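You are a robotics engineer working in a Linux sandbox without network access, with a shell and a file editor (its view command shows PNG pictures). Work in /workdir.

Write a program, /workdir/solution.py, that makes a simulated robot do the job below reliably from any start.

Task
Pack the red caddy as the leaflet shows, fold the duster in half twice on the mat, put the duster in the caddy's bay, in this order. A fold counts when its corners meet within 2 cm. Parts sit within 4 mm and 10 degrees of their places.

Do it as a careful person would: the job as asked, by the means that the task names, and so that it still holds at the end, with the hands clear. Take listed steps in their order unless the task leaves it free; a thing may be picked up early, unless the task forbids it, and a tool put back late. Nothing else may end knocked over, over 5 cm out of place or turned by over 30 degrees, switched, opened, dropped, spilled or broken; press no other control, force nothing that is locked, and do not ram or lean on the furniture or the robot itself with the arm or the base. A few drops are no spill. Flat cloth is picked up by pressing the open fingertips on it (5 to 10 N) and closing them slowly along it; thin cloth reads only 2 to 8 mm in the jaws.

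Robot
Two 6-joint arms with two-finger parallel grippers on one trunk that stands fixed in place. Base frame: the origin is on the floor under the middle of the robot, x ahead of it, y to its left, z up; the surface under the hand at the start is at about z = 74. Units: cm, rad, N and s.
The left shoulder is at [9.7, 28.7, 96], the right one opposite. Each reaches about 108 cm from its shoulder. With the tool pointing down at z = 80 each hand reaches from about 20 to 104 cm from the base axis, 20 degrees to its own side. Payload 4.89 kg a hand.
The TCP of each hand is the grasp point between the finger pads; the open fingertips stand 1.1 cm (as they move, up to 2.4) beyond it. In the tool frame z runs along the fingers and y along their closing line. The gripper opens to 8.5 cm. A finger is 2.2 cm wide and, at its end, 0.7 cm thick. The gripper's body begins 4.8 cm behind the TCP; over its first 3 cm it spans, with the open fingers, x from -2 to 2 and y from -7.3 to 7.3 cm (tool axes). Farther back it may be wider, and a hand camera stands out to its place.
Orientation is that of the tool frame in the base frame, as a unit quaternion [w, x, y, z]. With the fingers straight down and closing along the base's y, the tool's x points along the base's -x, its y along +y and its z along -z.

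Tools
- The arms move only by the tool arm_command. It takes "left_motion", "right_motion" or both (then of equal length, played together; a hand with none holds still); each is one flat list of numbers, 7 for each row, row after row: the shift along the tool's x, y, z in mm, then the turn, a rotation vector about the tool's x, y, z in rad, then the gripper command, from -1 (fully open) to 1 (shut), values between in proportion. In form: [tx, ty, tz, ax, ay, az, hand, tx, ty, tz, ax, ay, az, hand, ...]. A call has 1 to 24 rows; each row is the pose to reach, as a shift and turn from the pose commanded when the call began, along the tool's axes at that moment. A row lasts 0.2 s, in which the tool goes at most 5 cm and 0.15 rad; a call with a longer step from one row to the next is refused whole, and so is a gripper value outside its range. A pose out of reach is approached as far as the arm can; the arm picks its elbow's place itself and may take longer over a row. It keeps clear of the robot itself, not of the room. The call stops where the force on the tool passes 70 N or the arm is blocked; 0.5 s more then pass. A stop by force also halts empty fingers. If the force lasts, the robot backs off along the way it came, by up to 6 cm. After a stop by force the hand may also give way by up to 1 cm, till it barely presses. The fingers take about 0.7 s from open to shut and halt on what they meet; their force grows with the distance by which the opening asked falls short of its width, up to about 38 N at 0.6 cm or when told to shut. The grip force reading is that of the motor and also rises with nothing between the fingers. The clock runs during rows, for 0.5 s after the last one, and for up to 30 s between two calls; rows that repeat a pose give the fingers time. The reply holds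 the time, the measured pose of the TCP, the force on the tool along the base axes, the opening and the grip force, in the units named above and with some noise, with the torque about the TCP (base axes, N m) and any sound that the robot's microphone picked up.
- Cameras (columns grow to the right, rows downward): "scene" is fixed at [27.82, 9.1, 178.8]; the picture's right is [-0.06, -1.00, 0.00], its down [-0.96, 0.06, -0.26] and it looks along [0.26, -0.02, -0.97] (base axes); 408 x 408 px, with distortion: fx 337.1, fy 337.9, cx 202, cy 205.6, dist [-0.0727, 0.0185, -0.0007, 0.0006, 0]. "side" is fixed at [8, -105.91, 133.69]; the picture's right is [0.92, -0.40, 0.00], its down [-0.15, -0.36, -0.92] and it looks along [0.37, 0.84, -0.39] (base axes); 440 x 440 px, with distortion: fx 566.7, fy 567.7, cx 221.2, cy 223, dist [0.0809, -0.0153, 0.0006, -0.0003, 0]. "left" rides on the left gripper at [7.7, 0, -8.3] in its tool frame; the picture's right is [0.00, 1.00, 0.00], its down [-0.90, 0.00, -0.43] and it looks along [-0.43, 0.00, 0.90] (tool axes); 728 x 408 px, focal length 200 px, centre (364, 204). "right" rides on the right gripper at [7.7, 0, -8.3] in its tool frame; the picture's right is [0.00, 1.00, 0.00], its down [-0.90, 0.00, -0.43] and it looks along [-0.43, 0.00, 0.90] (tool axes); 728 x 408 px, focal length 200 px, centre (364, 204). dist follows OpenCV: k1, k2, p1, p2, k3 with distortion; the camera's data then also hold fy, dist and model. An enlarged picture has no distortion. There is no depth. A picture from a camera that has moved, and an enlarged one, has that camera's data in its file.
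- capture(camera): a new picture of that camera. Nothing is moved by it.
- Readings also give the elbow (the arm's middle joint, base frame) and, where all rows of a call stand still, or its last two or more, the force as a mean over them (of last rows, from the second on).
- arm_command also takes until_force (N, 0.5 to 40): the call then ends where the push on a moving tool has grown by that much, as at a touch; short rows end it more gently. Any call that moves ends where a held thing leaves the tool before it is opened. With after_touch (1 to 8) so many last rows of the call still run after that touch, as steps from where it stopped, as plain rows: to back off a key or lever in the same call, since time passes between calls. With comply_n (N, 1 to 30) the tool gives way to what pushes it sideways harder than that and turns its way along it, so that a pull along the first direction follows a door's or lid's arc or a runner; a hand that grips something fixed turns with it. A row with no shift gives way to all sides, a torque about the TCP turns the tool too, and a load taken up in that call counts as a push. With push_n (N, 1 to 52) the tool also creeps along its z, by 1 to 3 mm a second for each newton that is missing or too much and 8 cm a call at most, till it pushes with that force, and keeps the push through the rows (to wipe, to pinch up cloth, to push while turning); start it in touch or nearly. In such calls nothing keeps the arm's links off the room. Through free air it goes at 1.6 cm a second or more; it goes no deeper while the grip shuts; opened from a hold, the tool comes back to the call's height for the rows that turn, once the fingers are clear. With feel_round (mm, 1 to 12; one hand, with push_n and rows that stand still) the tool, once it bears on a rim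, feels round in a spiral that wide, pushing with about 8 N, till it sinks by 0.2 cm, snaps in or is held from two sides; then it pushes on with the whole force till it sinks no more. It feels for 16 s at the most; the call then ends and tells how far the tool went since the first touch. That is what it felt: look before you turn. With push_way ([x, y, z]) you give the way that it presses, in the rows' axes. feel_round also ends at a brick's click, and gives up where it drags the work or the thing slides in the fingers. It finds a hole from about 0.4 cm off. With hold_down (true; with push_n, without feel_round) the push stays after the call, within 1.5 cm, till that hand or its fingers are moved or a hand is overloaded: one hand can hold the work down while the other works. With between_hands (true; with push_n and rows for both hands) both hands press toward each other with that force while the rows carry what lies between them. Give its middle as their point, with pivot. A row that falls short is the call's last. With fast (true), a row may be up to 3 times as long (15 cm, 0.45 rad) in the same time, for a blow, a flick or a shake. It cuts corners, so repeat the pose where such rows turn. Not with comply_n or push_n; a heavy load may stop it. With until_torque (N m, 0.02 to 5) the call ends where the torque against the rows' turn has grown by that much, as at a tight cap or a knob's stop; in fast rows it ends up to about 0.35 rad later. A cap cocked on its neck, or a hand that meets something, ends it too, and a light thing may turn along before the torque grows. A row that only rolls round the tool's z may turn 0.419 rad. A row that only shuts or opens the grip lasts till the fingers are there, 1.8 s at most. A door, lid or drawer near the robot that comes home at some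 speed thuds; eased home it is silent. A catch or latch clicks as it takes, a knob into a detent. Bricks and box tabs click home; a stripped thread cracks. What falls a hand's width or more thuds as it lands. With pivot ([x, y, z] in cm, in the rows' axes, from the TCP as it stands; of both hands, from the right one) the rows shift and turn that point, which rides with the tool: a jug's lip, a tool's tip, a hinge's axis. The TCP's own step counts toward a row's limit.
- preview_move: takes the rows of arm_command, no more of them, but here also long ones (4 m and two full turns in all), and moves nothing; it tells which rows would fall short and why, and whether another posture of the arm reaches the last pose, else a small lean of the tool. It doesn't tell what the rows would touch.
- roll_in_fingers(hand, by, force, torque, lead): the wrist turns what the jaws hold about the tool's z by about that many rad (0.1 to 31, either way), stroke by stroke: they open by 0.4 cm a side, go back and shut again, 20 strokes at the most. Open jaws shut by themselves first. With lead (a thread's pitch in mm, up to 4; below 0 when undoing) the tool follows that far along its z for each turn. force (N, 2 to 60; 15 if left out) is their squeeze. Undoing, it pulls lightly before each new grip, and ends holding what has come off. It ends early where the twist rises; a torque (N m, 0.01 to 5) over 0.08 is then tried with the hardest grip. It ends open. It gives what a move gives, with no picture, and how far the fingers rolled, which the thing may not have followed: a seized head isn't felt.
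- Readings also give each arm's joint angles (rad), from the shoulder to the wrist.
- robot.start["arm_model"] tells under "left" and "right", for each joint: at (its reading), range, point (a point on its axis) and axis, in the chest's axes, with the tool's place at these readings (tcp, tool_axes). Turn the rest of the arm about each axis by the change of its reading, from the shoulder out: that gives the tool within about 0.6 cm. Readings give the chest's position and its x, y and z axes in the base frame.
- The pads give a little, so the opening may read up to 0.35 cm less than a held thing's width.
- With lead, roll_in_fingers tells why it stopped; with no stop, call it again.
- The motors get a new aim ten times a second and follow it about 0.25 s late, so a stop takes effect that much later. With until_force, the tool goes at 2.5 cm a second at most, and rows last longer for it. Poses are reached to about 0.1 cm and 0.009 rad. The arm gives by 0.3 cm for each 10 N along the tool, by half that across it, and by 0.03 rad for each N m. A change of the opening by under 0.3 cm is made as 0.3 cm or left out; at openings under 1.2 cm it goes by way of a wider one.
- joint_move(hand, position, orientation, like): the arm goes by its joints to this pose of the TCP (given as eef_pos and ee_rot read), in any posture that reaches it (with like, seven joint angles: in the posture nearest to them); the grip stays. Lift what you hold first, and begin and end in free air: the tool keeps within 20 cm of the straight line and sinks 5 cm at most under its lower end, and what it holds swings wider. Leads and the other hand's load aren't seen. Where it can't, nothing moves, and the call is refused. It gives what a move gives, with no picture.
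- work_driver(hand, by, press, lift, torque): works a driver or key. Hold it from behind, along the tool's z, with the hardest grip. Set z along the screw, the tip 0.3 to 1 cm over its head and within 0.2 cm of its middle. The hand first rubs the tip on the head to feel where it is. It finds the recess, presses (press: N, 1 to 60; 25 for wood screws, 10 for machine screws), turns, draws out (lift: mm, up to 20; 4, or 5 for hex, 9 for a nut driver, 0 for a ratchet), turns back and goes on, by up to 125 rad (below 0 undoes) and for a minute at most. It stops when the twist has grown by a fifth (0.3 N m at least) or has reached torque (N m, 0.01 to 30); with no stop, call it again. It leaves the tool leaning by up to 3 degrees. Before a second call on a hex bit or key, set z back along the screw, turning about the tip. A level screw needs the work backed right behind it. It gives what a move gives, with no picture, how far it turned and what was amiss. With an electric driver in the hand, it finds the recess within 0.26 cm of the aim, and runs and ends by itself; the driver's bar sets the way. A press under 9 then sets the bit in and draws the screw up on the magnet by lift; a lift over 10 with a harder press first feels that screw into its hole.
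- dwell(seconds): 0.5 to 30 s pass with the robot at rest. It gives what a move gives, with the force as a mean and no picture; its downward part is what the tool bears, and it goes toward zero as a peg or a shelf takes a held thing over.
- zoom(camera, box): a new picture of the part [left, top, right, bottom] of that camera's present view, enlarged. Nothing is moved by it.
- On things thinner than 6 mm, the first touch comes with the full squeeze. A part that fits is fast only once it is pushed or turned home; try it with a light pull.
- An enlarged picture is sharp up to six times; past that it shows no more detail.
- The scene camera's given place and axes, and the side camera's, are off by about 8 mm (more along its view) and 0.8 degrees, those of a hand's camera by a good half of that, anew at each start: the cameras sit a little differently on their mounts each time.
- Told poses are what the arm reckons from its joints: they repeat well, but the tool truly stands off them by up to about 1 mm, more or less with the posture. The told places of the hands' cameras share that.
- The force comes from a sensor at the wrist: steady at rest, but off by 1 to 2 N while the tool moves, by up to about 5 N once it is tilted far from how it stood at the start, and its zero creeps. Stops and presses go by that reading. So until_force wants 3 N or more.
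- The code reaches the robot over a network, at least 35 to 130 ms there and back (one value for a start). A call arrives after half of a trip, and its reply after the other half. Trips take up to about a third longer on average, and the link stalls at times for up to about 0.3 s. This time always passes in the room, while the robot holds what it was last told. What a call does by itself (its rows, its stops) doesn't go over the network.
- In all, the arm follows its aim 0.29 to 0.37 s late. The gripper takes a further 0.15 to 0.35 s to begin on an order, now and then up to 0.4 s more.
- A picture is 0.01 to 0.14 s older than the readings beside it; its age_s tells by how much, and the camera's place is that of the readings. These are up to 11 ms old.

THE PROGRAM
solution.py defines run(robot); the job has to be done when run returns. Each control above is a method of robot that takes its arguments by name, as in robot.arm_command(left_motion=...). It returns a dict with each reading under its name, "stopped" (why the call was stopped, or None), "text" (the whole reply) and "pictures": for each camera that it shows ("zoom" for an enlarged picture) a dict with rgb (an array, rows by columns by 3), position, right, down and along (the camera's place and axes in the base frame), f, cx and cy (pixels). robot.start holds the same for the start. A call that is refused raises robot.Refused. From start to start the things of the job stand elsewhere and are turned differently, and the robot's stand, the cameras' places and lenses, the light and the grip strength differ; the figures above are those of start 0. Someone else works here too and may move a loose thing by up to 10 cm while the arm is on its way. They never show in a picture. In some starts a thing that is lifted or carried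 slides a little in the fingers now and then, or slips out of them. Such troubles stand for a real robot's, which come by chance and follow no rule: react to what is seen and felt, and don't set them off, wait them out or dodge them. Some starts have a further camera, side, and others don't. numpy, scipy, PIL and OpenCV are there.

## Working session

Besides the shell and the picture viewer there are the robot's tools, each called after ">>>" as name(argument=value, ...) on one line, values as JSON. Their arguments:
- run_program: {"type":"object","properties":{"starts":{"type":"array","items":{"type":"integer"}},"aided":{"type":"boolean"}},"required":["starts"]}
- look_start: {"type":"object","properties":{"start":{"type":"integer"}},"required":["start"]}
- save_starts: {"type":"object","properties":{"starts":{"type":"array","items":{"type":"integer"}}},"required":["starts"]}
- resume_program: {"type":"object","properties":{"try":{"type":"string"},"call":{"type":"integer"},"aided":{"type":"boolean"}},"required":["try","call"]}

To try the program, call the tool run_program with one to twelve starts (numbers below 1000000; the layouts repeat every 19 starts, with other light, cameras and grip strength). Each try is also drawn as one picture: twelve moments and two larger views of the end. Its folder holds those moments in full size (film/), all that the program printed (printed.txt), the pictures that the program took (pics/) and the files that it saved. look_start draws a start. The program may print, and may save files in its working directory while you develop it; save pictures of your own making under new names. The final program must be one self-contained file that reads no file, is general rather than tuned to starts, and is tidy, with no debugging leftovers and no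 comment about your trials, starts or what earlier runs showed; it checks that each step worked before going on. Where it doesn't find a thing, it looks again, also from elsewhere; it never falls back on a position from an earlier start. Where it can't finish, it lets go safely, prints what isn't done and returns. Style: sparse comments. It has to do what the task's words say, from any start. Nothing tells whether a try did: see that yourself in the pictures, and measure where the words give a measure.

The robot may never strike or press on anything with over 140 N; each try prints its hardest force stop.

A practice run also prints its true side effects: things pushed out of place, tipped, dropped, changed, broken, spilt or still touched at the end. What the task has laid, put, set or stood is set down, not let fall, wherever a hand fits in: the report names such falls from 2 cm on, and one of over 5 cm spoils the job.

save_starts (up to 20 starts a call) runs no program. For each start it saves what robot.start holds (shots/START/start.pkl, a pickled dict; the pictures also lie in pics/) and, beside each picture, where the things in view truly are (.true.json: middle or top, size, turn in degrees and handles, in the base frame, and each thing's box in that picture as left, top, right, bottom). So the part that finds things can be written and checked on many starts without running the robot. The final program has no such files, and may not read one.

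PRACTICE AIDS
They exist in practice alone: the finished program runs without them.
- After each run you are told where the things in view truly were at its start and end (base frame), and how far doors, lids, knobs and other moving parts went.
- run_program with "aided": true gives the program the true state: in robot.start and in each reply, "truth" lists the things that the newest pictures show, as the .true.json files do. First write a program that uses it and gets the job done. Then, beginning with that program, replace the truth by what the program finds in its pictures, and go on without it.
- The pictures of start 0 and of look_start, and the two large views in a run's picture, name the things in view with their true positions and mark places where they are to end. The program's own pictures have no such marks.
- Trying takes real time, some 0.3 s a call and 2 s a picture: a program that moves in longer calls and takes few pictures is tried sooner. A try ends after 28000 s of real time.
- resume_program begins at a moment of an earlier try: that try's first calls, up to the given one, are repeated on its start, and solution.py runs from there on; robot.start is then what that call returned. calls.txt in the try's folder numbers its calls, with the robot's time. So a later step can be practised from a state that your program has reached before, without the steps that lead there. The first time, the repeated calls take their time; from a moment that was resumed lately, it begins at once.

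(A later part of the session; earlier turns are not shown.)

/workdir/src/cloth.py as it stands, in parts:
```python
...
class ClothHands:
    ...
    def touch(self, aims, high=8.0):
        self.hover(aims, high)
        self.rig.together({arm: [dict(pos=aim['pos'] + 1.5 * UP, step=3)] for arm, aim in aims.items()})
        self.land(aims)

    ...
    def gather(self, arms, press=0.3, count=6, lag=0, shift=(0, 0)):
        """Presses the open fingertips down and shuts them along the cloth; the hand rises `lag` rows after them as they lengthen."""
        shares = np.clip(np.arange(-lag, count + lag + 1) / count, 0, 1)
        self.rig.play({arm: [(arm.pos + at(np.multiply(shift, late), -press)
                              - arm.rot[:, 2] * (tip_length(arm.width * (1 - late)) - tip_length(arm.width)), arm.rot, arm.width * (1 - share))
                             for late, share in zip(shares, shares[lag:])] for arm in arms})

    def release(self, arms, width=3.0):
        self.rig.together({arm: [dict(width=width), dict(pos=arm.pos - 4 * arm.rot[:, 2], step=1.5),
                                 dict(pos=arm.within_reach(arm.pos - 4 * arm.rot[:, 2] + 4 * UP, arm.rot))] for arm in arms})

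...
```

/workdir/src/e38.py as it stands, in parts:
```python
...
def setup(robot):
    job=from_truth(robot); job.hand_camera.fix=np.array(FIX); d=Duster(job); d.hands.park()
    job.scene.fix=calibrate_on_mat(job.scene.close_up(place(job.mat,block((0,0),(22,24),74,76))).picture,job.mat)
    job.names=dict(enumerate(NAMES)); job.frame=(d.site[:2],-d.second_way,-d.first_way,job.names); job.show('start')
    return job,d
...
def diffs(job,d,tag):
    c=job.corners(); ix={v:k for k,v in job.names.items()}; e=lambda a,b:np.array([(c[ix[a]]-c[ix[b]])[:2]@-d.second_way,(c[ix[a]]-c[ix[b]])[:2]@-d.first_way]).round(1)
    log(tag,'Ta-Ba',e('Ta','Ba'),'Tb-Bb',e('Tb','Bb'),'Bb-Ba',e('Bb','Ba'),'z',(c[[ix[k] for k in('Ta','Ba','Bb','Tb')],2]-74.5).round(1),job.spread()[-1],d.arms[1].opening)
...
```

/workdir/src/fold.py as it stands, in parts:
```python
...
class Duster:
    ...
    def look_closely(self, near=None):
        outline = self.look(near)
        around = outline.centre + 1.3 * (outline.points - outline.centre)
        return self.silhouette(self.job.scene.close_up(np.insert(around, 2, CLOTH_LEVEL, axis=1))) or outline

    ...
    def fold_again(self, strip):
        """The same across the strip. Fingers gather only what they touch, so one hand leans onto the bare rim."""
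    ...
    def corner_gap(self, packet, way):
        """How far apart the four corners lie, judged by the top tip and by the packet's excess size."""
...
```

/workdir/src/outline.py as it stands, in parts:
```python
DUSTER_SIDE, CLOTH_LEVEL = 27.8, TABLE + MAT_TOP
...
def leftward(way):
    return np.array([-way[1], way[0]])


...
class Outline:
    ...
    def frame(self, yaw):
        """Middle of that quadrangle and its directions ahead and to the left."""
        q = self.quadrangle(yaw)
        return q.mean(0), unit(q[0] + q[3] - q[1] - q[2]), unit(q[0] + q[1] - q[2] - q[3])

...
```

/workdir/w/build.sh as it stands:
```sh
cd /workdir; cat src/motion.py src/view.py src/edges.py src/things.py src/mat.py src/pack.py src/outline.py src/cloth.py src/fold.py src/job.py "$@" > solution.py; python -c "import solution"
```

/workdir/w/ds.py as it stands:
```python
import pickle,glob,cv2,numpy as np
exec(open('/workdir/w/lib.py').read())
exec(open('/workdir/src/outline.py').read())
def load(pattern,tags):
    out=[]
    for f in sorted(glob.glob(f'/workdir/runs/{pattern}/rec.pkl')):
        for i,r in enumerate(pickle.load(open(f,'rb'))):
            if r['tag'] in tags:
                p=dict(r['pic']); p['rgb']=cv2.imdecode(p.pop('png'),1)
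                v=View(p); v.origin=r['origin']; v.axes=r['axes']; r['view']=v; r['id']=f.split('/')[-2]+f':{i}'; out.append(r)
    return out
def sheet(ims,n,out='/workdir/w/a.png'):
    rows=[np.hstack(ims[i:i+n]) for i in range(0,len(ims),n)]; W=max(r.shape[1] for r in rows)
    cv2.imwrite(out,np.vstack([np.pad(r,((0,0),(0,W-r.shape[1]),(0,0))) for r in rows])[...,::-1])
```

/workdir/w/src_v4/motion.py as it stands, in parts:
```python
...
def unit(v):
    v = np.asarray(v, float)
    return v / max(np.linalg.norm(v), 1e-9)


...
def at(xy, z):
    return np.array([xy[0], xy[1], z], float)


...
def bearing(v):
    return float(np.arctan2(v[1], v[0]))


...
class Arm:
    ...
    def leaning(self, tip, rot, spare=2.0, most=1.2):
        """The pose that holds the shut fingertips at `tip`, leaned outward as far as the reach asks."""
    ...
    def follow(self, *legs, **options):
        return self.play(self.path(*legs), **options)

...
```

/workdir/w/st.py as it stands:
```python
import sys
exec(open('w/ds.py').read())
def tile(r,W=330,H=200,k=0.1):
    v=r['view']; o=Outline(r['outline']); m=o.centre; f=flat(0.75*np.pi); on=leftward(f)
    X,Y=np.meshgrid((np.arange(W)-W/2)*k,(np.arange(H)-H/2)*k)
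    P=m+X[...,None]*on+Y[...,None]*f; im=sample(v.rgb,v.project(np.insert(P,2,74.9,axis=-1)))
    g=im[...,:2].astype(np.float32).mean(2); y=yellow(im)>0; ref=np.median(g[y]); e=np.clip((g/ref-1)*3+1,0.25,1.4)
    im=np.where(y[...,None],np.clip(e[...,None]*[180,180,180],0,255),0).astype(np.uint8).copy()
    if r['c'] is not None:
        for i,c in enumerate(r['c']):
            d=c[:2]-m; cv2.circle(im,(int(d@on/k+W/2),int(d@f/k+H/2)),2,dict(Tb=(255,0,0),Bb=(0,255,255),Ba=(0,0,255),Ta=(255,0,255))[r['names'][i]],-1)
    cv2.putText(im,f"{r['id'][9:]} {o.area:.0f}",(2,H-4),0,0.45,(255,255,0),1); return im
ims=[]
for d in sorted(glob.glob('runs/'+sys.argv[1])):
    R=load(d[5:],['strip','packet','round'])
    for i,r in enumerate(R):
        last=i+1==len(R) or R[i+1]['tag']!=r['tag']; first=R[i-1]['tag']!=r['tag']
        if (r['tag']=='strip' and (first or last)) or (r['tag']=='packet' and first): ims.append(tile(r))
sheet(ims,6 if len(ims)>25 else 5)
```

```bash
cd /workdir; for d in runs/11[3-9]_* runs/120_*; do if grep -q "PACKET" $d/log.txt; then echo "== $d"; grep -E "^FLAT|STRIP|gathered|hang|laid|PACKET|insets" $d/log.txt | cut -c1-190; fi; done 2>/dev/null | head -230
```

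```text
== runs/113_start64
FLAT ['Ta', 'Tb', 'Bb', 'Ba'] [26.3 25.5 27.6 27.5] diag 38.6 36.9 z [0.  0.9 0.  0.2] t 744.0
   hang t772 Ba(-13.0,15.2,2.3) Bb(14.6,14.3,3.9) Ta(-14.5,15.3,5.3) Tb(11.7,16.5,5.4) [3.4, 3.9]
   laid [0.23, 0.23] t778 Ba(-12.9,7.3,0.7) Bb(14.8,5.2,0.5) Ta(-14.4,4.4,0.1) Tb(11.9,3.9,1.5) [3.3, 3.3]
  STRIP 400 bare [2.6 1.4 0.1] t785 Ba(-12.9,7.3,0.7) Bb(14.7,5.3,0.6) Ta(-14.3,4.5,0.1) Tb(11.8,3.9,1.5) [3.2, 3.3]
  STRIP 383 bare [0.9 1.  0.9] t799 Ba(-12.8,7.5,0.4) Bb(14.8,5.2,0.6) Ta(-12.6,6.8,0.4) Tb(13.0,2.8,1.5) [0.8, 3.2]
  gathered [0.73, 0.31] last (1.6, 0.7) t818 Ba(-12.6,7.3,0.8) Bb(11.4,5.1,0.5) Ta(-13.1,6.8,0.3) Tb(9.4,2.2,1.6) [0.9, 3.6]
   hang t824 Ba(13.2,4.6,3.3) Bb(15.4,2.7,3.9) Ta(13.0,4.3,3.8) Tb(15.7,0.0,6.2) 5.9
   laid [0.29, 0.29] t830 Ba(3.6,5.6,0.6) Bb(3.3,4.1,1.5) Ta(3.1,5.7,0.3) Tb(1.0,1.7,1.8) 4.8
   insets [1.2 1.6 2.1] [1.  1.2 1.8] size 15.2 15.0
  PACKET 200 gap 2.4 excess 0.85 t837 Ba(3.7,5.7,0.6) Bb(3.4,4.1,1.4) Ta(3.1,5.7,0.3) Tb(1.2,1.7,1.8) 4.9
   insets [1.2 1.6 2.1] [1.  1.2 1.8] size 15.2 15.0
   insets [0.8 0.8 0.8] [0.7 0.7 1.1] size 15.1 14.8
  PACKET 198 gap 1.0 excess 0.72 t852 Ba(3.7,5.7,0.6) Bb(3.5,4.6,1.3) Ta(3.1,5.7,0.3) Tb(1.4,3.0,1.9) 3.7
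   insets [0.8 0.8 0.8] [0.7 0.7 1.1] size 15.1 14.8
   insets [0.8 0.8 0.8] [0.7 0.7 1.1] size 15.1 14.8
  PACKET 198 gap 1.0 excess 0.72 t852 Ba(3.7,5.7,0.6) Bb(3.5,4.6,1.3) Ta(3.1,5.7,0.3) Tb(1.4,3.0,1.9) 3.7
== runs/113_start66
FLAT ['Bb', 'Ba', 'Ta', 'Tb'] [27.7 27.1 25.9 27.5] diag 38.5 38.0 z [0.  0.7 0.  0.6] t 836.5
   hang t866 Ba(-13.3,14.6,2.5) Bb(14.2,15.8,2.5) Ta(-13.8,15.1,5.3) Tb(12.8,16.5,5.6) [2.9, 3.5]
   laid [0.28, 0.24] t873 Ba(-13.9,6.9,0.1) Bb(13.9,7.0,0.6) Ta(-13.9,4.2,0.3) Tb(12.6,4.0,0.9) [2.7, 3.2]
  STRIP 426 bare [3.2 3.1 3.2] t880 Ba(-13.8,6.9,0.1) Bb(13.9,7.0,0.7) Ta(-14.0,4.2,0.3) Tb(12.6,4.2,1.0) [2.7, 3.1]
  STRIP 389 bare [1.1 1.2 0.9] t896 Ba(-13.8,7.0,0.1) Bb(14.0,7.1,0.6) Ta(-14.0,6.3,0.7) Tb(12.4,6.7,0.7) [0.9, 1.6]
  STRIP 389 bare [0.9 1.1 0.9] t911 Ba(-13.8,7.0,0.1) Bb(14.0,7.1,0.6) Ta(-13.8,6.6,0.7) Tb(12.5,6.7,0.8) [0.7, 1.5]
  gathered [0.44, 0.64] last (2.0, 0.95) t930 Ba(-13.5,7.0,0.1) Bb(9.4,6.1,0.4) Ta(-14.6,6.1,0.6) Tb(8.4,5.3,0.6) [1.3, 1.5]
   hang t936 Ba(14.0,2.8,1.9) Bb(14.2,5.7,4.4) Ta(13.0,2.6,3.1) Tb(14.7,5.2,6.5) 5.2
   laid [0.36, 0.24] t944 Ba(4.4,3.8,1.2) Bb(2.0,6.2,1.0) Ta(3.3,3.6,0.6) Tb(0.0,5.9,1.1) 4.9
   insets [0. 0. 0.] [3.  2.1 0.8] size 15.0 15.9
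  PACKET 211 gap 3.6 excess 1.50 t949 Ba(4.4,3.8,1.2) Bb(2.1,6.2,0.9) Ta(3.3,3.6,0.6) Tb(0.0,5.9,1.1) 4.9
   insets [0. 0. 0.] [3.  2.1 0.8] size 15.0 15.9
  PACKET 211 gap 3.6 excess 1.50 t949 Ba(4.4,3.8,1.2) Bb(2.1,6.2,0.9) Ta(3.3,3.6,0.6) Tb(0.0,5.9,1.1) 4.9
== runs/117_start76
FLAT ['Ba', 'Bb', 'Tb', 'Ta'] [27.8 27.  26.4 27.5] diag 38.8 38.0 z [0.  0.  0.8 0. ] t 462.2
   hang t488 Ba(-13.9,14.9,5.1) Bb(12.8,12.4,6.2) Ta(-13.4,15.0,5.6) Tb(13.4,17.7,5.7) [0.7, 5.4]
   laid [0.31, 0.35] t495 Ba(-13.8,4.4,0.1) Bb(13.8,3.7,0.6) Ta(-13.5,4.1,0.3) Tb(13.7,4.1,1.1) [0.5, 0.7]
  STRIP 351 bare [0. 0. 0.] t502 Ba(-13.8,4.4,0.1) Bb(13.9,3.8,0.6) Ta(-13.5,4.1,0.3) Tb(13.6,4.1,1.1) [0.5, 0.6]
  STRIP 351 bare [1.3 1.1 0.7] t515 Ba(-13.8,4.2,0.7) Bb(13.8,3.9,0.6) Ta(-13.6,3.2,0.4) Tb(13.5,3.2,1.6) [1.1, 1.2]
  STRIP 353 bare [0.7 1.  0.8] t528 Ba(-13.8,4.4,0.3) Bb(13.9,3.8,0.7) Ta(-13.4,3.7,0.4) Tb(13.7,3.1,1.6) [0.8, 1.2]
  gathered [0.27, 0.2] t550 Ba(-13.6,4.1,0.8) Bb(10.9,2.7,1.5) Ta(-14.0,2.8,0.1) Tb(9.6,2.5,1.2) [1.4, 1.6]
   hang t556 Ba(9.1,0.0,2.3) Bb(12.3,-4.0,0.1) Ta(12.5,2.7,3.8) Tb(14.9,3.8,4.7) 9.4
   laid [0.27, 0.2] t562 Ba(5.9,-0.4,0.1) Bb(7.8,-4.5,0.1) Ta(2.8,2.9,1.0) Tb(2.0,3.9,1.5) 10.4
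   insets [0. 0. 0.] [0. 0. 0.] size 17.8 20.2
  PACKET 213 gap 0.0 excess 2.89 t569 Ba(5.9,-0.4,0.1) Bb(7.8,-4.5,0.1) Ta(2.9,3.0,0.8) Tb(2.1,3.9,1.4) 10.3
   insets [0. 0. 0.] [0. 0. 0.] size 17.8 20.2
  PACKET 213 gap 0.0 excess 2.89 t569 Ba(5.9,-0.4,0.1) Bb(7.8,-4.5,0.1) Ta(2.9,3.0,0.8) Tb(2.1,3.9,1.4) 10.3
FLAT ['Tb', 'Bb', 'Ba', 'Ta'] [26.7 26.2 26.8 27. ] diag 38.6 36.8 z [0. 1. 0. 0.] t 845.5
   hang t867 Ba(-14.0,14.5,5.1) Bb(11.7,13.3,6.0) Ta(-13.6,15.4,6.1) Tb(13.5,15.3,5.3) [1.4, 2.8]
   laid [0.27, 0.27] t874 Ba(-14.0,4.0,0.1) Bb(12.3,3.7,0.1) Ta(-13.9,3.6,0.3) Tb(13.4,4.3,1.5) [0.5, 1.9]
  STRIP 341 bare [0. 0. 0.] t881 Ba(-14.0,4.0,0.2) Bb(12.3,3.7,0.1) Ta(-13.8,3.5,0.3) Tb(13.4,4.3,1.5) [0.5, 1.9]
  STRIP 349 bare [0.9 0.9 0.9] t895 Ba(-14.0,4.0,0.3) Bb(12.3,3.7,0.1) Ta(-13.8,2.7,0.3) Tb(13.5,3.4,1.4) [1.4, 1.7]
  gathered [0.74, 0.47] t914 Ba(-12.6,5.1,0.3) Bb(8.3,4.7,0.1) Ta(-13.3,2.7,0.1) Tb(8.3,3.7,1.1) [1.4, 2.5]
   hang t920 Ba(10.6,5.5,2.6) Bb(12.4,5.8,6.0) Ta(11.3,2.7,3.9) Tb(14.4,5.0,5.4) 4.7
   laid [0.27, 0.39] t927 Ba(3.8,5.6,0.1) Bb(0.7,5.9,0.1) Ta(2.5,3.7,0.2) Tb(1.0,4.9,1.4) 3.1
   insets [0.8 1.  0.7] [0. 0. 0.] size 15.2 15.2
  PACKET 198 gap 0.7 excess 1.30 t934 Ba(3.8,5.6,0.1) Bb(0.7,5.9,0.1) Ta(2.5,3.7,0.2) Tb(1.1,5.0,1.4) 3.1
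   insets [0.8 1.  0.7] [0. 0. 0.] size 15.2 15.2
   insets [0.8 1.  0.7] [0. 0. 0.] size 15.2 15.2
  PACKET 198 gap 0.7 excess 1.30 t934 Ba(3.8,5.6,0.1) Bb(0.7,5.9,0.1) Ta(2.5,3.7,0.2) Tb(1.1,5.0,1.4) 3.1
== runs/117_start77
FLAT ['Ba', 'Bb', 'Tb', 'Ta'] [26.4 26.  27.2 27.2] diag 38.2 37.3 z [0.  1.2 0.8 0. ] t 853.0
   hang t881 Ba(-13.7,15.3,4.0) Bb(12.2,12.4,5.5) Ta(-12.7,15.1,4.5) Tb(14.3,14.8,5.3) [1.1, 3.2]
   laid [0.24, 0.24] t888 Ba(-13.5,5.7,0.4) Bb(13.9,5.3,0.1) Ta(-13.0,5.9,0.4) Tb(14.3,3.9,1.6) [0.6, 2.1]
  STRIP 395 bare [-0.5 -0.1 -0.4] t895 Ba(-13.5,5.7,0.4) Bb(13.9,5.3,0.1) Ta(-13.0,5.9,0.5) Tb(14.3,3.9,1.5) [0.6, 2.0]
  STRIP 391 bare [0.8 1.6 1.9] t910 Ba(-13.4,4.2,1.5) Bb(13.8,5.2,0.1) Ta(-12.9,4.5,1.6) Tb(14.2,3.0,1.4) [0.6, 2.6]
  STRIP 392 bare [1.3 1.  0.7] t924 Ba(-13.5,5.4,0.9) Bb(13.8,5.2,0.1) Ta(-13.7,4.4,0.2) Tb(13.5,4.3,1.4) [1.3, 1.6]
  STRIP 390 bare [0.9 0.9 0.8] t938 Ba(-13.5,5.6,0.7) Bb(13.9,5.3,0.1) Ta(-13.4,4.5,0.3) Tb(13.6,4.2,1.4) [1.2, 1.7]
  gathered [0.32, 0.38] t959 Ba(-12.7,6.1,0.7) Bb(9.3,5.4,0.1) Ta(-13.1,4.9,0.2) Tb(8.8,4.9,1.2) [1.3, 1.3]
   hang t965 Ba(11.3,4.9,4.4) Bb(11.9,5.4,5.4) Ta(11.8,2.8,5.0) Tb(14.4,5.7,5.5) 3.9
   laid [0.28, 0.35] t972 Ba(1.7,4.5,0.4) Bb(1.5,5.5,0.1) Ta(-0.7,4.1,0.9) Tb(1.3,5.7,2.5) 3.0
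   insets [0. 0. 0.] [0. 0. 0.] size 16.0 14.5
  PACKET 193 gap 0.0 excess 0.85 t980 Ba(1.9,4.6,0.6) Bb(1.5,5.3,0.1) Ta(-0.6,3.9,0.8) Tb(1.3,5.4,2.4) 3.0
   insets [0. 0. 0.] [0. 0. 0.] size 16.0 14.5
   insets [0. 0. 0.] [0. 0. 0.] size 16.0 14.5
  PACKET 193 gap 0.0 excess 0.85 t980 Ba(1.9,4.6,0.6) Bb(1.5,5.3,0.1) Ta(-0.6,3.9,0.8) Tb(1.3,5.4,2.4) 3.0
== runs/117_start80
FLAT ['Bb', 'Ba', 'Ta', 'Tb'] [26.3 27.  27.6 26.5] diag 37.7 38.2 z [-0.4 -0.2  0.   0. ] t 554.0
   hang t581 Ba(-12.9,15.4,4.0) Bb(13.9,16.2,4.4) Ta(-13.9,15.3,5.4) Tb(13.4,17.4,4.2) [1.3, 1.7]
   laid [0.25, 0.28] t588 Ba(-13.0,4.9,1.0) Bb(13.9,5.2,0.9) Ta(-14.7,3.4,0.1) Tb(12.8,5.5,1.2) [1.2, 2.5]
  STRIP 393 bare [1.8 1.1 0.2] t594 Ba(-13.0,4.9,1.0) Bb(13.8,5.3,0.9) Ta(-14.7,3.4,0.1) Tb(12.7,5.6,1.2) [1.2, 2.5]
  STRIP 383 bare [1.  1.1 1. ] t608 Ba(-13.0,4.9,1.0) Bb(13.9,5.2,1.0) Ta(-13.8,4.5,0.5) Tb(13.7,4.8,0.9) [0.4, 1.1]
  gathered [0.39, 1.01] t627 Ba(-12.4,5.3,1.0) Bb(9.1,5.7,0.5) Ta(-13.8,4.6,0.1) Tb(8.7,5.4,0.6) [0.5, 1.8]
   hang t632 Ba(11.5,5.2,4.0) Bb(13.9,4.8,3.9) Ta(10.2,4.2,4.1) Tb(14.7,5.5,5.4) 4.9
   laid [0.31, 1.01] t639 Ba(2.4,5.2,0.6) Bb(2.8,5.0,1.9) Ta(1.2,5.1,1.3) Tb(1.4,5.8,2.1) 1.9
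   insets [0. 0. 0.] [0. 0. 0.] size 14.2 15.1
  PACKET 201 gap 0.0 excess 0.65 t646 Ba(2.6,5.1,0.7) Bb(2.9,5.0,2.2) Ta(1.4,5.1,1.2) Tb(1.4,5.8,2.2) 2.1
   insets [0. 0. 0.] [0. 0. 0.] size 14.2 15.1
   insets [0. 0. 0.] [0. 0. 0.] size 14.2 15.1
  PACKET 201 gap 0.0 excess 0.65 t646 Ba(2.6,5.1,0.7) Bb(2.9,5.0,2.2) Ta(1.4,5.1,1.2) Tb(1.4,5.8,2.2) 2.1
   insets [0.3 0.4 0.3] [1.3 1.  0.6] size 14.0 14.4
  PACKET 183 gap 1.5 excess 0.28 t672 Ba(6.0,6.2,0.0) Bb(6.5,5.8,0.9) Ta(5.5,6.1,0.2) Tb(5.1,6.1,1.2) 1.5
== runs/117_start84
FLAT ['Ta', 'Tb', 'Bb', 'Ba'] [27.8 27.3 27.  26.9] diag 38.6 38.4 z [ 0.   0.3 -0.5  1.6] t 466.6
   hang t497 Ba(-12.5,13.5,3.1) Bb(14.1,15.1,4.1) Ta(-14.8,15.4,5.4) Tb(12.7,15.3,3.8) [1.4, 3.7]
   laid [0.27, 0.27] t504 Ba(-13.3,7.2,0.1) Bb(14.2,5.5,0.4) Ta(-14.8,4.1,0.3) Tb(12.8,5.7,0.7) [1.5, 3.5]
  STRIP 407 bare [2.8 1.6 0.4] t511 Ba(-13.3,7.2,0.1) Bb(14.2,5.5,0.4) Ta(-14.8,4.2,0.4) Tb(12.8,5.7,0.7) [1.5, 3.4]
  STRIP 390 bare [0.8 0.9 1.1] t526 Ba(-13.3,7.2,0.1) Bb(14.2,5.5,0.4) Ta(-13.1,6.9,0.5) Tb(13.7,5.0,1.0) [0.6, 0.9]
  gathered [0.44, 0.44] t546 Ba(-12.6,7.2,0.1) Bb(9.4,6.9,0.4) Ta(-12.4,6.7,0.6) Tb(8.4,5.0,0.6) [0.8, 2.1]
   hang t552 Ba(12.2,5.0,4.7) Bb(15.0,4.7,4.3) Ta(9.9,4.1,4.7) Tb(14.4,2.8,6.1) 5.1
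   laid [0.36, 0.41] t558 Ba(1.8,6.4,1.8) Bb(2.4,6.2,2.3) Ta(2.1,5.6,0.7) Tb(0.6,4.7,1.9) 2.3
   insets [1.8 2.  2. ] [2.  2.1 2.8] size 14.4 14.8
  PACKET 192 gap 2.8 excess 0.53 t565 Ba(2.1,6.4,1.6) Bb(2.6,6.2,2.0) Ta(2.1,5.7,0.6) Tb(0.6,4.7,2.0) 2.4
   insets [1.8 2.  2. ] [2.  2.1 2.8] size 14.4 14.8
   insets [1.6 1.7 1.6] [0. 0. 0.] size 14.3 15.1
  PACKET 189 gap 1.7 excess 0.68 t577 Ba(2.8,6.9,0.5) Bb(3.5,6.9,0.8) Ta(2.2,5.5,0.1) Tb(1.1,5.5,1.0) 2.9
   insets [1.6 1.7 1.6] [0. 0. 0.] size 14.3 15.1
   insets [1.7 1.6 1.6] [0. 0. 0.] size 15.0 14.9
  PACKET 192 gap 1.6 excess 0.83 t590 Ba(2.8,6.9,0.5) Bb(3.4,7.6,0.7) Ta(2.2,5.5,0.1) Tb(1.1,5.9,1.0) 2.8
FLAT ['Ta', 'Tb', 'Bb', 'Ba'] [27.3 27.5 27.2 26.3] diag 38.8 37.8 z [0.  0.7 0.  1.4] t 752.5
   hang t784 Ba(-12.9,13.4,4.1) Bb(13.8,14.4,3.7) Ta(-14.8,15.2,5.1) Tb(12.6,16.7,4.0) [2.6, 2.8]
   laid [0.27, 0.95] t791 Ba(-13.8,6.0,0.1) Bb(13.9,5.7,0.5) Ta(-14.8,4.5,0.4) Tb(12.7,5.6,1.2) [1.4, 1.9]
  STRIP 395 bare [1.6 1.  0.3] t798 Ba(-13.8,6.0,0.1) Bb(13.8,5.7,0.5) Ta(-14.8,4.5,0.4) Tb(12.7,5.6,1.2) [1.3, 1.9]
  STRIP 393 bare [1.  1.1 0.9] t811 Ba(-13.7,6.1,0.1) Bb(13.9,5.7,0.5) Ta(-13.9,5.5,0.4) Tb(13.3,4.8,1.2) [0.7, 1.2]
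  gathered [0.65, 1.12] t832 Ba(-13.3,6.1,0.1) Bb(8.9,6.1,0.5) Ta(-13.8,5.5,0.4) Tb(8.7,4.9,1.1) [0.9, 1.4]
   hang t837 Ba(13.9,5.5,4.1) Bb(13.5,6.7,4.8) Ta(11.3,5.0,3.8) Tb(15.0,5.1,5.6) 4.1
   laid [0.32, 0.92] t844 Ba(2.7,5.5,1.2) Bb(1.4,6.9,0.7) Ta(2.4,5.1,0.1) Tb(1.1,5.6,1.4) 2.2
   insets [0.7 0.9 1.4] [1.4 0.9 1.3] size 14.8 15.4
  PACKET 194 gap 2.2 excess 0.73 t851 Ba(2.7,5.5,1.2) Bb(1.4,6.9,0.7) Ta(2.5,5.0,0.1) Tb(1.1,5.7,1.5) 2.3
   insets [0.7 0.9 1.4] [1.4 0.9 1.3] size 14.8 15.4
   insets [0.7 0.9 1.3] [1.4 1.  1.3] size 14.8 15.4
  PACKET 194 gap 2.2 excess 0.73 t864 Ba(2.7,5.5,1.2) Bb(1.4,6.9,0.7) Ta(2.5,5.0,0.1) Tb(1.1,5.7,1.5) 2.3
   insets [0.7 0.9 1.3] [1.4 1.  1.3] size 14.8 15.4
   insets [0.7 0.9 1.3] [1.4 1.  1.3] size 14.8 15.4
  PACKET 194 gap 2.2 excess 0.73 t877 Ba(2.7,5.5,1.2) Bb(1.4,6.9,0.7) Ta(2.5,5.0,0.1) Tb(1.1,5.7,1.5) 2.3
== runs/117_start86
FLAT ['Ba', 'Bb', 'Tb', 'Ta'] [26.5 27.5 27.6 27.8] diag 39.0 38.4 z [-0.3 -0.5  0.6  0.2] t 562.0
   hang t589 Ba(-13.3,15.5,3.7) Bb(13.5,13.4,4.2) Ta(-13.7,16.3,6.5) Tb(14.0,14.8,6.6) [2.8, 2.9]
   laid [0.24, 0.31] t596 Ba(-13.2,5.4,1.1) Bb(14.0,4.9,0.6) Ta(-13.7,3.0,0.5) Tb(14.1,2.7,1.1) [2.2, 2.6]
  STRIP 386 bare [2.4 2.5 2.3] t603 Ba(-13.2,5.5,1.1) Bb(14.0,4.9,0.6) Ta(-13.6,2.9,0.6) Tb(14.0,2.8,1.0) [2.2, 2.7]
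  STRIP 387 bare [1.1 1.2 0.9] t617 Ba(-13.2,5.7,0.9) Bb(14.0,4.9,0.8) Ta(-13.5,4.5,0.5) Tb(14.0,4.2,1.0) [0.7, 1.2]
  gathered [0.79, 0.79] t637 Ba(-12.8,5.9,0.5) Bb(9.5,4.2,0.8) Ta(-13.7,3.9,0.5) Tb(9.3,3.7,1.1) [0.6, 2.2]
   hang t642 Ba(12.4,7.3,4.5) Bb(14.2,4.5,4.4) Ta(11.4,5.2,4.7) Tb(14.6,5.3,5.6) 3.3
   laid [0.29, 0.79] t649 Ba(2.0,7.2,0.3) Bb(2.6,4.5,1.3) Ta(1.5,5.6,0.1) Tb(1.5,5.2,1.8) 2.9
   insets [0.8 1.3 1.5] [0. 0. 0.] size 15.1 15.0
  PACKET 201 gap 1.7 excess 1.12 t656 Ba(2.0,7.2,0.3) Bb(2.6,4.7,1.2) Ta(1.5,5.6,0.1) Tb(1.4,5.3,1.9) 2.8
   insets [0.8 1.3 1.5] [0. 0. 0.] size 15.1 15.0
   insets [0.9 1.1 1.2] [1.4 0.9 0.4] size 14.8 15.1
  PACKET 202 gap 2.1 excess 1.03 t669 Ba(2.0,7.6,0.2) Bb(2.5,5.4,1.3) Ta(1.5,5.6,0.1) Tb(1.3,6.1,1.6) 2.5
   insets [0.9 1.1 1.2] [1.4 0.9 0.4] size 14.8 15.1
   insets [0.8 1.  1. ] [1.3 0.8 0.3] size 14.6 15.1
  PACKET 200 gap 1.9 excess 0.95 t683 Ba(2.0,7.6,0.3) Bb(2.8,5.7,1.3) Ta(1.5,5.6,0.1) Tb(1.8,6.4,1.4) 2.3
== runs/118_start84
  gathered [0.44, 0.44] t549 Ba(-12.7,7.1,0.1) Bb(10.7,4.4,0.4) Ta(-12.8,6.7,0.5) Tb(10.6,3.7,0.5) [0.5, 0.7]
   hang t554 Ba(13.6,4.3,3.7) Bb(13.9,4.6,3.3) Ta(11.5,4.2,3.6) Tb(14.8,3.1,4.0) 3.5
   laid [0.41, 0.36] t561 Ba(2.8,6.5,1.2) Bb(3.0,6.2,1.2) Ta(2.4,6.4,0.3) Tb(2.5,5.4,1.2) 1.3
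   insets [1.  1.2 1.4] [0. 0. 0.] size 14.3 14.5
  PACKET 199 gap 1.4 excess 0.54 t568 Ba(2.8,6.5,1.1) Bb(3.0,6.2,1.1) Ta(2.4,6.4,0.3) Tb(2.4,5.5,1.2) 1.2
   insets [0.9 1.  1. ] [0. 0. 0.] size 14.5 14.7
  PACKET 198 gap 1.0 excess 0.49 t605 Ba(2.7,6.4,0.8) Bb(2.9,5.9,0.7) Ta(2.1,6.2,0.2) Tb(2.3,5.4,1.3) 1.4
== runs/119_start84
  gathered [0.41, 0.41] t548 Ba(-12.7,7.1,0.1) Bb(10.9,4.8,0.4) Ta(-12.9,6.8,0.5) Tb(10.7,4.0,0.5) [0.6, 0.8]
   hang t554 Ba(13.7,4.4,3.9) Bb(14.1,4.7,3.5) Ta(11.7,4.2,3.7) Tb(14.6,3.5,4.1) 3.1
   laid [0.36, 0.36] t561 Ba(2.7,6.5,1.2) Bb(3.0,6.2,1.3) Ta(2.5,6.2,0.2) Tb(2.5,5.6,1.2) 1.2
   insets [1.  1.2 1.4] [0. 0. 0.] size 14.4 14.5
  PACKET 199 gap 1.5 excess 0.53 t568 Ba(2.8,6.4,1.2) Bb(3.0,6.2,1.3) Ta(2.5,6.2,0.2) Tb(2.5,5.6,1.2) 1.2
   hang t623 Ba(14.1,17.5,6.3) Bb(-11.7,15.4,2.7) Ta(12.5,16.6,4.0) Tb(-13.2,16.1,7.0) [3.0, 4.6]
   laid [0.92, 0.24] t630 Ba(14.8,4.0,1.4) Bb(-11.9,8.6,0.1) Ta(13.0,6.2,0.4) Tb(-14.3,3.3,0.3) [3.1, 5.9]
  STRIP 396 bare [-2.4 -0.7 -0. ] t636 Ba(14.8,4.2,1.4) Bb(-11.9,8.6,0.1) Ta(13.0,6.2,0.3) Tb(-14.4,3.2,0.3) [2.9, 6.0]
  STRIP 385 bare [-0.6 -0.1 -0.4] t650 Ba(14.1,4.0,1.6) Bb(-12.9,6.8,0.1) Ta(13.0,6.2,0.4) Tb(-14.3,2.4,0.1) [2.8, 4.6]
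  STRIP 381 bare [-0.4  0.3  1.9] t664 Ba(13.8,2.8,1.7) Bb(-13.2,5.4,0.1) Ta(13.0,6.2,0.4) Tb(-14.2,2.2,0.1) [3.4, 3.8]
  STRIP 374 bare [0.1 0.6 1. ] t678 Ba(12.2,4.3,1.8) Bb(-14.6,3.6,0.1) Ta(12.9,6.3,0.3) Tb(-14.4,1.8,0.1) [1.8, 2.6]
  STRIP 376 bare [0.1 0.9 0.8] t692 Ba(11.7,4.6,1.8) Bb(-15.1,2.8,0.1) Ta(12.9,6.2,0.3) Tb(-14.4,1.7,0.1) [1.2, 2.5]
  STRIP 378 bare [0.3 0.9 0.7] t705 Ba(11.3,4.8,1.8) Bb(-15.4,2.0,0.1) Ta(12.9,6.2,0.3) Tb(-14.4,1.7,0.1) [1.0, 2.6]
== runs/120_start84
  gathered [0.48, 0.41] t548 Ba(-12.7,7.2,0.1) Bb(10.7,4.4,0.4) Ta(-12.9,6.8,0.5) Tb(10.5,3.6,0.6) [0.6, 0.8]
   hang t554 Ba(13.7,4.4,3.6) Bb(14.1,4.5,3.2) Ta(11.8,4.2,3.7) Tb(14.8,3.2,4.0) 3.1
   laid [0.41, 0.32] t561 Ba(2.9,6.3,1.2) Bb(3.3,6.0,1.3) Ta(2.4,6.1,0.2) Tb(2.7,5.2,1.5) 1.6
  along gathered Ta-Ba [-0.6 -0.1] Tb-Bb [-1.3 -0.4] Bb-Ba [ 0.4 -0.4] z [0.1 1.1 1.1 1.2] 1.4 0.41
   insets [1.1 0.9 0.8] [1.2 1.1 1.1] size 14.2 14.5
  PACKET 189 gap 1.4 excess 0.40 t586 Ba(-0.4,6.6,1.0) Bb(0.0,6.4,1.1) Ta(-1.7,6.6,0.1) Tb(-1.3,6.2,1.2) 2.0
  corner gathered Ta-Ba [-1.   0.3] Tb-Bb [-1.6  0.1] Bb-Ba [ 0.3 -0.6] z [0.3 1.3 1.1 1.1] 1.7 0.56
   insets [0.5 1.3 2.2] [1.9 1.9 2. ] size 15.2 14.3
  PACKET 191 gap 3.3 excess 0.86 t610 Ba(-3.0,5.1,1.8) Bb(-2.6,4.2,1.2) Ta(-2.9,6.2,0.3) Tb(-4.2,4.1,1.2) 2.6
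  small gathered Ta-Ba [-0.3  1.1] Tb-Bb [-2.3  0.6] Bb-Ba [ 0.8 -1.2] z [0.4 1.6 1.  1.2] 2.6 1.0
   insets [0.  0.9 1.8] [3.6 3.  2.7] size 14.9 15.8
  PACKET 198 gap 4.5 excess 1.38 t626 Ba(-2.5,4.9,1.8) Bb(-1.9,3.6,1.0) Ta(-2.8,6.2,0.4) Tb(-5.3,5.0,1.0) 3.7
```

```bash
cd /workdir; cat w/q.py; grep -n "def tip_length" -A6 src/motion.py; grep -n "BAY_" src/things.py src/pack.py | head
```

```text
FIX=[0.001, 0.002, -0.005, -0.482, -0.051, -0.437]; NAMES=['Ta', 'Tb', 'Bb', 'Ba']
def run(robot):
    job,d=setup(robot); way,on=d.first_way,d.second_way
    d.fold_again(d.look_closely()); o=d.look_closely(); diffs(job,d,'packet')
    for kind in ('along','corner','small'):
        carry(job,d,o,kind,2.5); o=d.look_closely(); d.corner_gap(o,way)
    if d.reopen(o):
        o=d.look_closely(); job.keep('strip',o.view); job.show('relaid')
64:def tip_length(opening):
65-    """How far the fingertips stand beyond the TCP."""
66-    return np.sqrt(5.715 ** 2 - (opening / 2 - 0.5) ** 2) - 3.28
67-
68-
69-class Arm:
70-    def __init__(self, rig, name):
src/things.py:4:TABLE, MAT_TOP, POCKET_FLOOR, FOAM_TOP, RIM_TOP, BAY_FLOOR = 74.0, 0.5, 1.4, 2.35, 2.6, 0.3
src/things.py:5:MAT_SIZE, CADDY_SIZE, BAY_SIZE, BAY_PLACE = (33.0, 36.0), (36.0, 20.0), (18.0, 19.2), (-8.6, 0.0)
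src/things.py:154:                found.append((bright - dark, [*place([*centre, yaw], [-BAY_PLACE[0], 0]), wrap(yaw)]))
src/pack.py:61:            return TABLE + (FOAM_TOP if caddy[0] > 0.4 else BAY_FLOOR)
```

```bash
cd /workdir; cat >> src/e38.py <<'E'
def stack_grip(job,d,o,kind,width,inset,run=0):
    h=d.hands; R=d.arms[0]; m,way,on=o.frame(bearing(d.first_way)); out=-unit(way+on)
    tip=o.points[(o.points@out).argmax()]; tip=tip+leftward(out)*((np.mean(o.points[o.points@out>tip@out-2],0)-tip)@leftward(out))
    aim=h.aim(R,tip-inset*out,bearing(out)+(np.pi/2 if kind=='across' else 0),width,out)
    h.touch({R:aim},5); h.gather([R],0.25,8,2)
    tag=f'  {kind} {width} {inset}'; diffs(job,d,tag+f' gathered {R.opening}'); t=h.tip(R)[:2]; rot=R.rot
    if run: R.follow(*(dict(**R.leaning(at(t+s*out,CLOTH_LEVEL+z),rot),step=1.5) for s,z in((0.5,1.5),(run*0.6,4.2),(run+1.5,1.5),(run+0.5,0.5)))); diffs(job,d,'  dragged')
    h.release([R],2.5); diffs(job,d,'  released')
E
cat > w/q.py <<'E'
FIX=[0.001, 0.002, -0.005, -0.482, -0.051, -0.437]; NAMES=['Ta', 'Tb', 'Bb', 'Ba']
def run(robot):
    job,d=setup(robot); way,on=d.first_way,d.second_way
    s=d.look_closely(); s.points=s.points-0.5*on
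    d.fold_again(s); o=d.look_closely(); diffs(job,d,'packet'); d.corner_gap(o,way)
    for args in (('along',5.0,1.3,0),('across',5.0,1.8,0),('across',5.5,2.0,3)):
        stack_grip(job,d,o,*args); o=d.look_closely(); d.corner_gap(o,way)
E
sh w/build.sh src/dbg.py src/e38.py w/q.py
```

```text
(no output)
```

>>> resume_program(try="117_start84", call=278, aided=true)

```text
start 84: the program ran to its end; ended at 632 s after 51 calls; force stops 0; side effects: none; picture: runs/121_start84/film.png
truly, at the start (base frame, cm): breakdown caddy middle [59.8, -34.3, 75.3], turned -90.0 degrees; chain lube can middle [71.0, -13.5, 79.4], turned -90.0 degrees; brake fluid bottle middle [71.0, 8.5, 78.4], turned -90.0 degrees; bulb carton middle [71.0, -2.5, 77.3], turned -90.0 degrees; patch tin middle [60.5, -2.5, 75.7], turned -90.0 degrees; fuse carton middle [50.5, -13.5, 75.6], turned -90.0 degrees; tape roll middle [60.5, 8.5, 75.4], turned -90.0 degrees; spark plug carton middle [60.5, -13.5, 75.6], turned -90.0 degrees; box spanner middle [50.5, 2.5, 75.5], turned -90.0 degrees; duster middle [71.0, 31.8, 76.0], its own corners [[62.8, 33.5, 76.2], [68.0, 30.8, 74.1], [69.3, 24.9, 74.7], [73.7, 40.9, 73.9]], 24% lying open; mat top [60.5, -2.5, 74.5], turned -90.0 degrees; caddy's bay top [51.2, -34.3, 74.3], turned -90.0 degrees; rubber mat middle [60.5, -2.5, 74.2], turned -90.0 degrees; leaflet middle [90.9, -7.8, 87.3], turned -89.0 degrees
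truly, at the end (base frame, cm): breakdown caddy middle [59.8, -34.3, 75.3], turned -90.0 degrees; chain lube can middle [74.4, -28.2, 80.3], turned -90.0 degrees; brake fluid bottle middle [74.3, -34.4, 79.3], turned -90.0 degrees; bulb carton middle [74.3, -40.5, 78.2], turned -90.0 degrees; patch tin middle [68.4, -28.3, 76.6], turned -90.0 degrees; fuse carton middle [68.4, -34.5, 76.5], turned -90.0 degrees; tape roll middle [68.5, -40.6, 76.3], turned -90.0 degrees; spark plug carton middle [62.8, -29.7, 76.5], turned -90.0 degrees; box spanner middle [62.8, -39.1, 76.4], turned -90.0 degrees; duster middle [60.5, -4.8, 75.4], its own corners [[68.6, -3.4, 75.9], [68.3, -3.6, 78.7], [69.4, -2.7, 77.3], [69.4, -3.7, 76.8]], 24% lying open; mat top [60.5, -2.5, 74.5], turned -90.0 degrees; caddy's bay top [51.2, -34.3, 74.3], turned -90.0 degrees
```

```bash
cd /workdir; cut -c1-200 runs/121_start84/log.txt; python3 w/all.py 121_start84 packet
```

```text
start t527 Ba(-13.1,7.1,0.1) Bb(14.4,5.4,0.4) Ta(-12.9,6.8,0.5) Tb(13.9,4.9,1.0) [0.6, 0.9]
  gathered [0.77, 0.41] t549 Ba(-12.9,6.9,0.1) Bb(11.2,4.5,0.3) Ta(-12.8,6.2,0.5) Tb(11.0,4.0,0.6) [0.6, 0.8]
   ridge [0.77, 0.41]
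   hang t554 Ba(13.9,4.4,3.9) Bb(13.5,3.3,3.9) Ta(11.6,4.1,3.8) Tb(15.1,1.6,4.5) 4.4
   laid [0.32, 0.36] t561 Ba(2.5,5.7,2.0) Bb(2.8,4.7,1.1) Ta(2.4,6.2,0.3) Tb(2.4,3.5,1.3) 2.9
packet Ta-Ba [-0.2  0.5] Tb-Bb [-0.4 -1.1] Bb-Ba [ 0.2 -1.1] z [0.3 2.  1.1 1.3] 2.9 2.36
   insets [1.1 2.  2.8] [0. 0. 0.] size 15.3 14.6
  PACKET 204 gap 3.2 excess 1.04 t568 Ba(2.6,5.7,2.0) Bb(2.8,4.7,1.1) Ta(2.4,6.2,0.3) Tb(2.4,3.5,1.3) 2.9
  along 5.0 1.3 gathered 0.59 Ta-Ba [0.5 0.6] Tb-Bb [ 0.1 -0.4] Bb-Ba [ 0.5 -0.9] z [0.1 1.3 1.  1.8] 2.6 2.36
  released Ta-Ba [-0.6  0.1] Tb-Bb [-0.2 -0.6] Bb-Ba [ 0.5 -0.6] z [0.2 1.6 1.4 1.6] 2.2 2.36
   insets [1.  1.5 1.7] [0. 0. 0.] size 14.5 14.4
  PACKET 198 gap 1.8 excess 0.58 t590 Ba(3.1,6.1,1.6) Bb(3.6,5.4,1.4) Ta(2.5,6.2,0.2) Tb(3.4,4.8,1.6) 2.2
  across 5.0 1.8 gathered 0.77 Ta-Ba [-1.6  0.8] Tb-Bb [-0.1  0. ] Bb-Ba [-0.8 -0.1] z [0.1 1.2 1.5 1.6] 2.1 2.36
  released Ta-Ba [-1.6  0.6] Tb-Bb [-0.4 -0.6] Bb-Ba [-0.4  0.1] z [0.2 1.6 1.8 2.5] 2.6 2.36
   insets [0.9 0.9 1.1] [0. 0. 0.] size 14.4 14.6
  PACKET 191 gap 1.1 excess 0.50 t608 Ba(4.0,5.7,1.6) Bb(3.7,5.8,1.8) Ta(2.5,6.3,0.2) Tb(3.3,5.2,2.5) 2.6
  across 5.5 2.0 gathered 0.8 Ta-Ba [-0.8  0.1] Tb-Bb [-0.7 -0.7] Bb-Ba [0.2 0.4] z [1.  2.1 2.7 3.2] 2.3 2.36
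  dragged Ta-Ba [-1.  -0.6] Tb-Bb [-0.8 -0.7] Bb-Ba [0. 0.] z [1.4 2.1 2.7 3.6] 2.2 2.36
  released Ta-Ba [-0.4 -0.8] Tb-Bb [-1.4 -0.1] Bb-Ba [ 0.7 -0.7] z [1.4 2.3 2.8 4.2] 2.8 2.36
   insets [0.9 0.9 1.6] [0. 0. 0.] size 14.1 14.9
  PACKET 177 gap 1.8 excess 0.59 t632 Ba(6.7,8.4,2.3) Bb(7.4,7.7,2.8) Ta(6.4,7.6,1.4) Tb(6.0,7.6,4.2) 2.8
4
```

View /workdir/w/a.png

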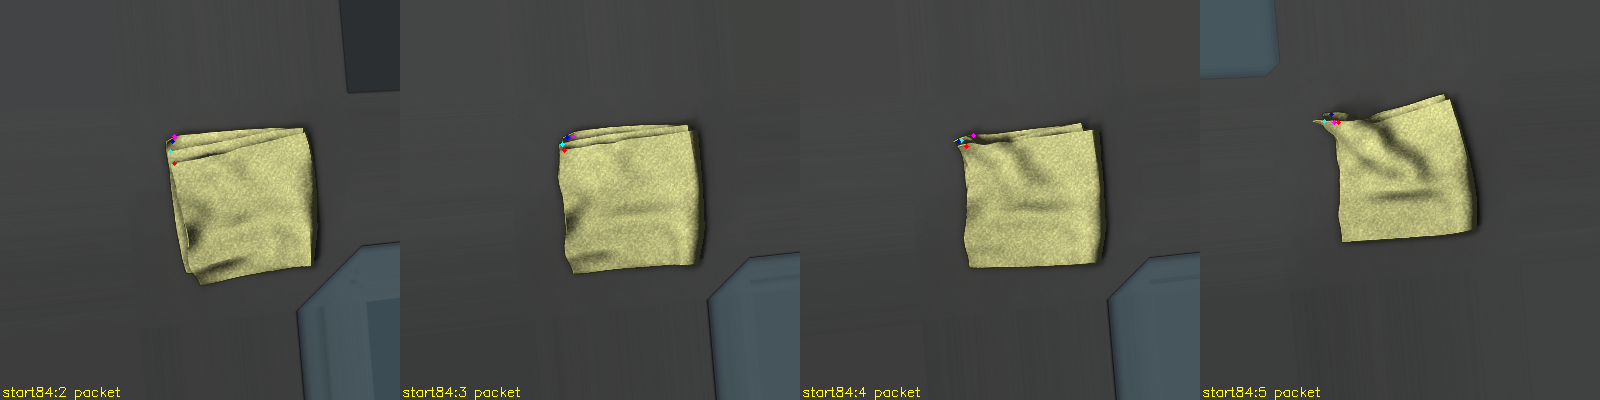

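```bash
cd /workdir; python3 w/st.py '117_*'; grep -E "ridge|STRIP|FLAT" runs/117_start89/log.txt | cut -c1-170
```

```text
FLAT ['Bb', 'Ba', 'Ta', 'Tb'] [27.6 26.7 26.9 27.6] diag 38.8 38.1 z [0.3 0.7 0.  0.5] t 502.7
   ridge [0.78, 0.3]
  STRIP 342 bare [0. 0. 0.] t544 Ba(-10.4,1.4,1.4) Bb(12.9,4.8,0.1) Ta(-13.4,4.4,0.1) Tb(13.1,4.6,1.0) [0.9, 4.5]
  STRIP bad 340 t559 Ba(-9.8,1.1,1.3) Bb(12.9,4.8,0.4) Ta(-13.3,3.8,0.1) Tb(13.1,3.8,1.0) [1.2, 4.6]
```

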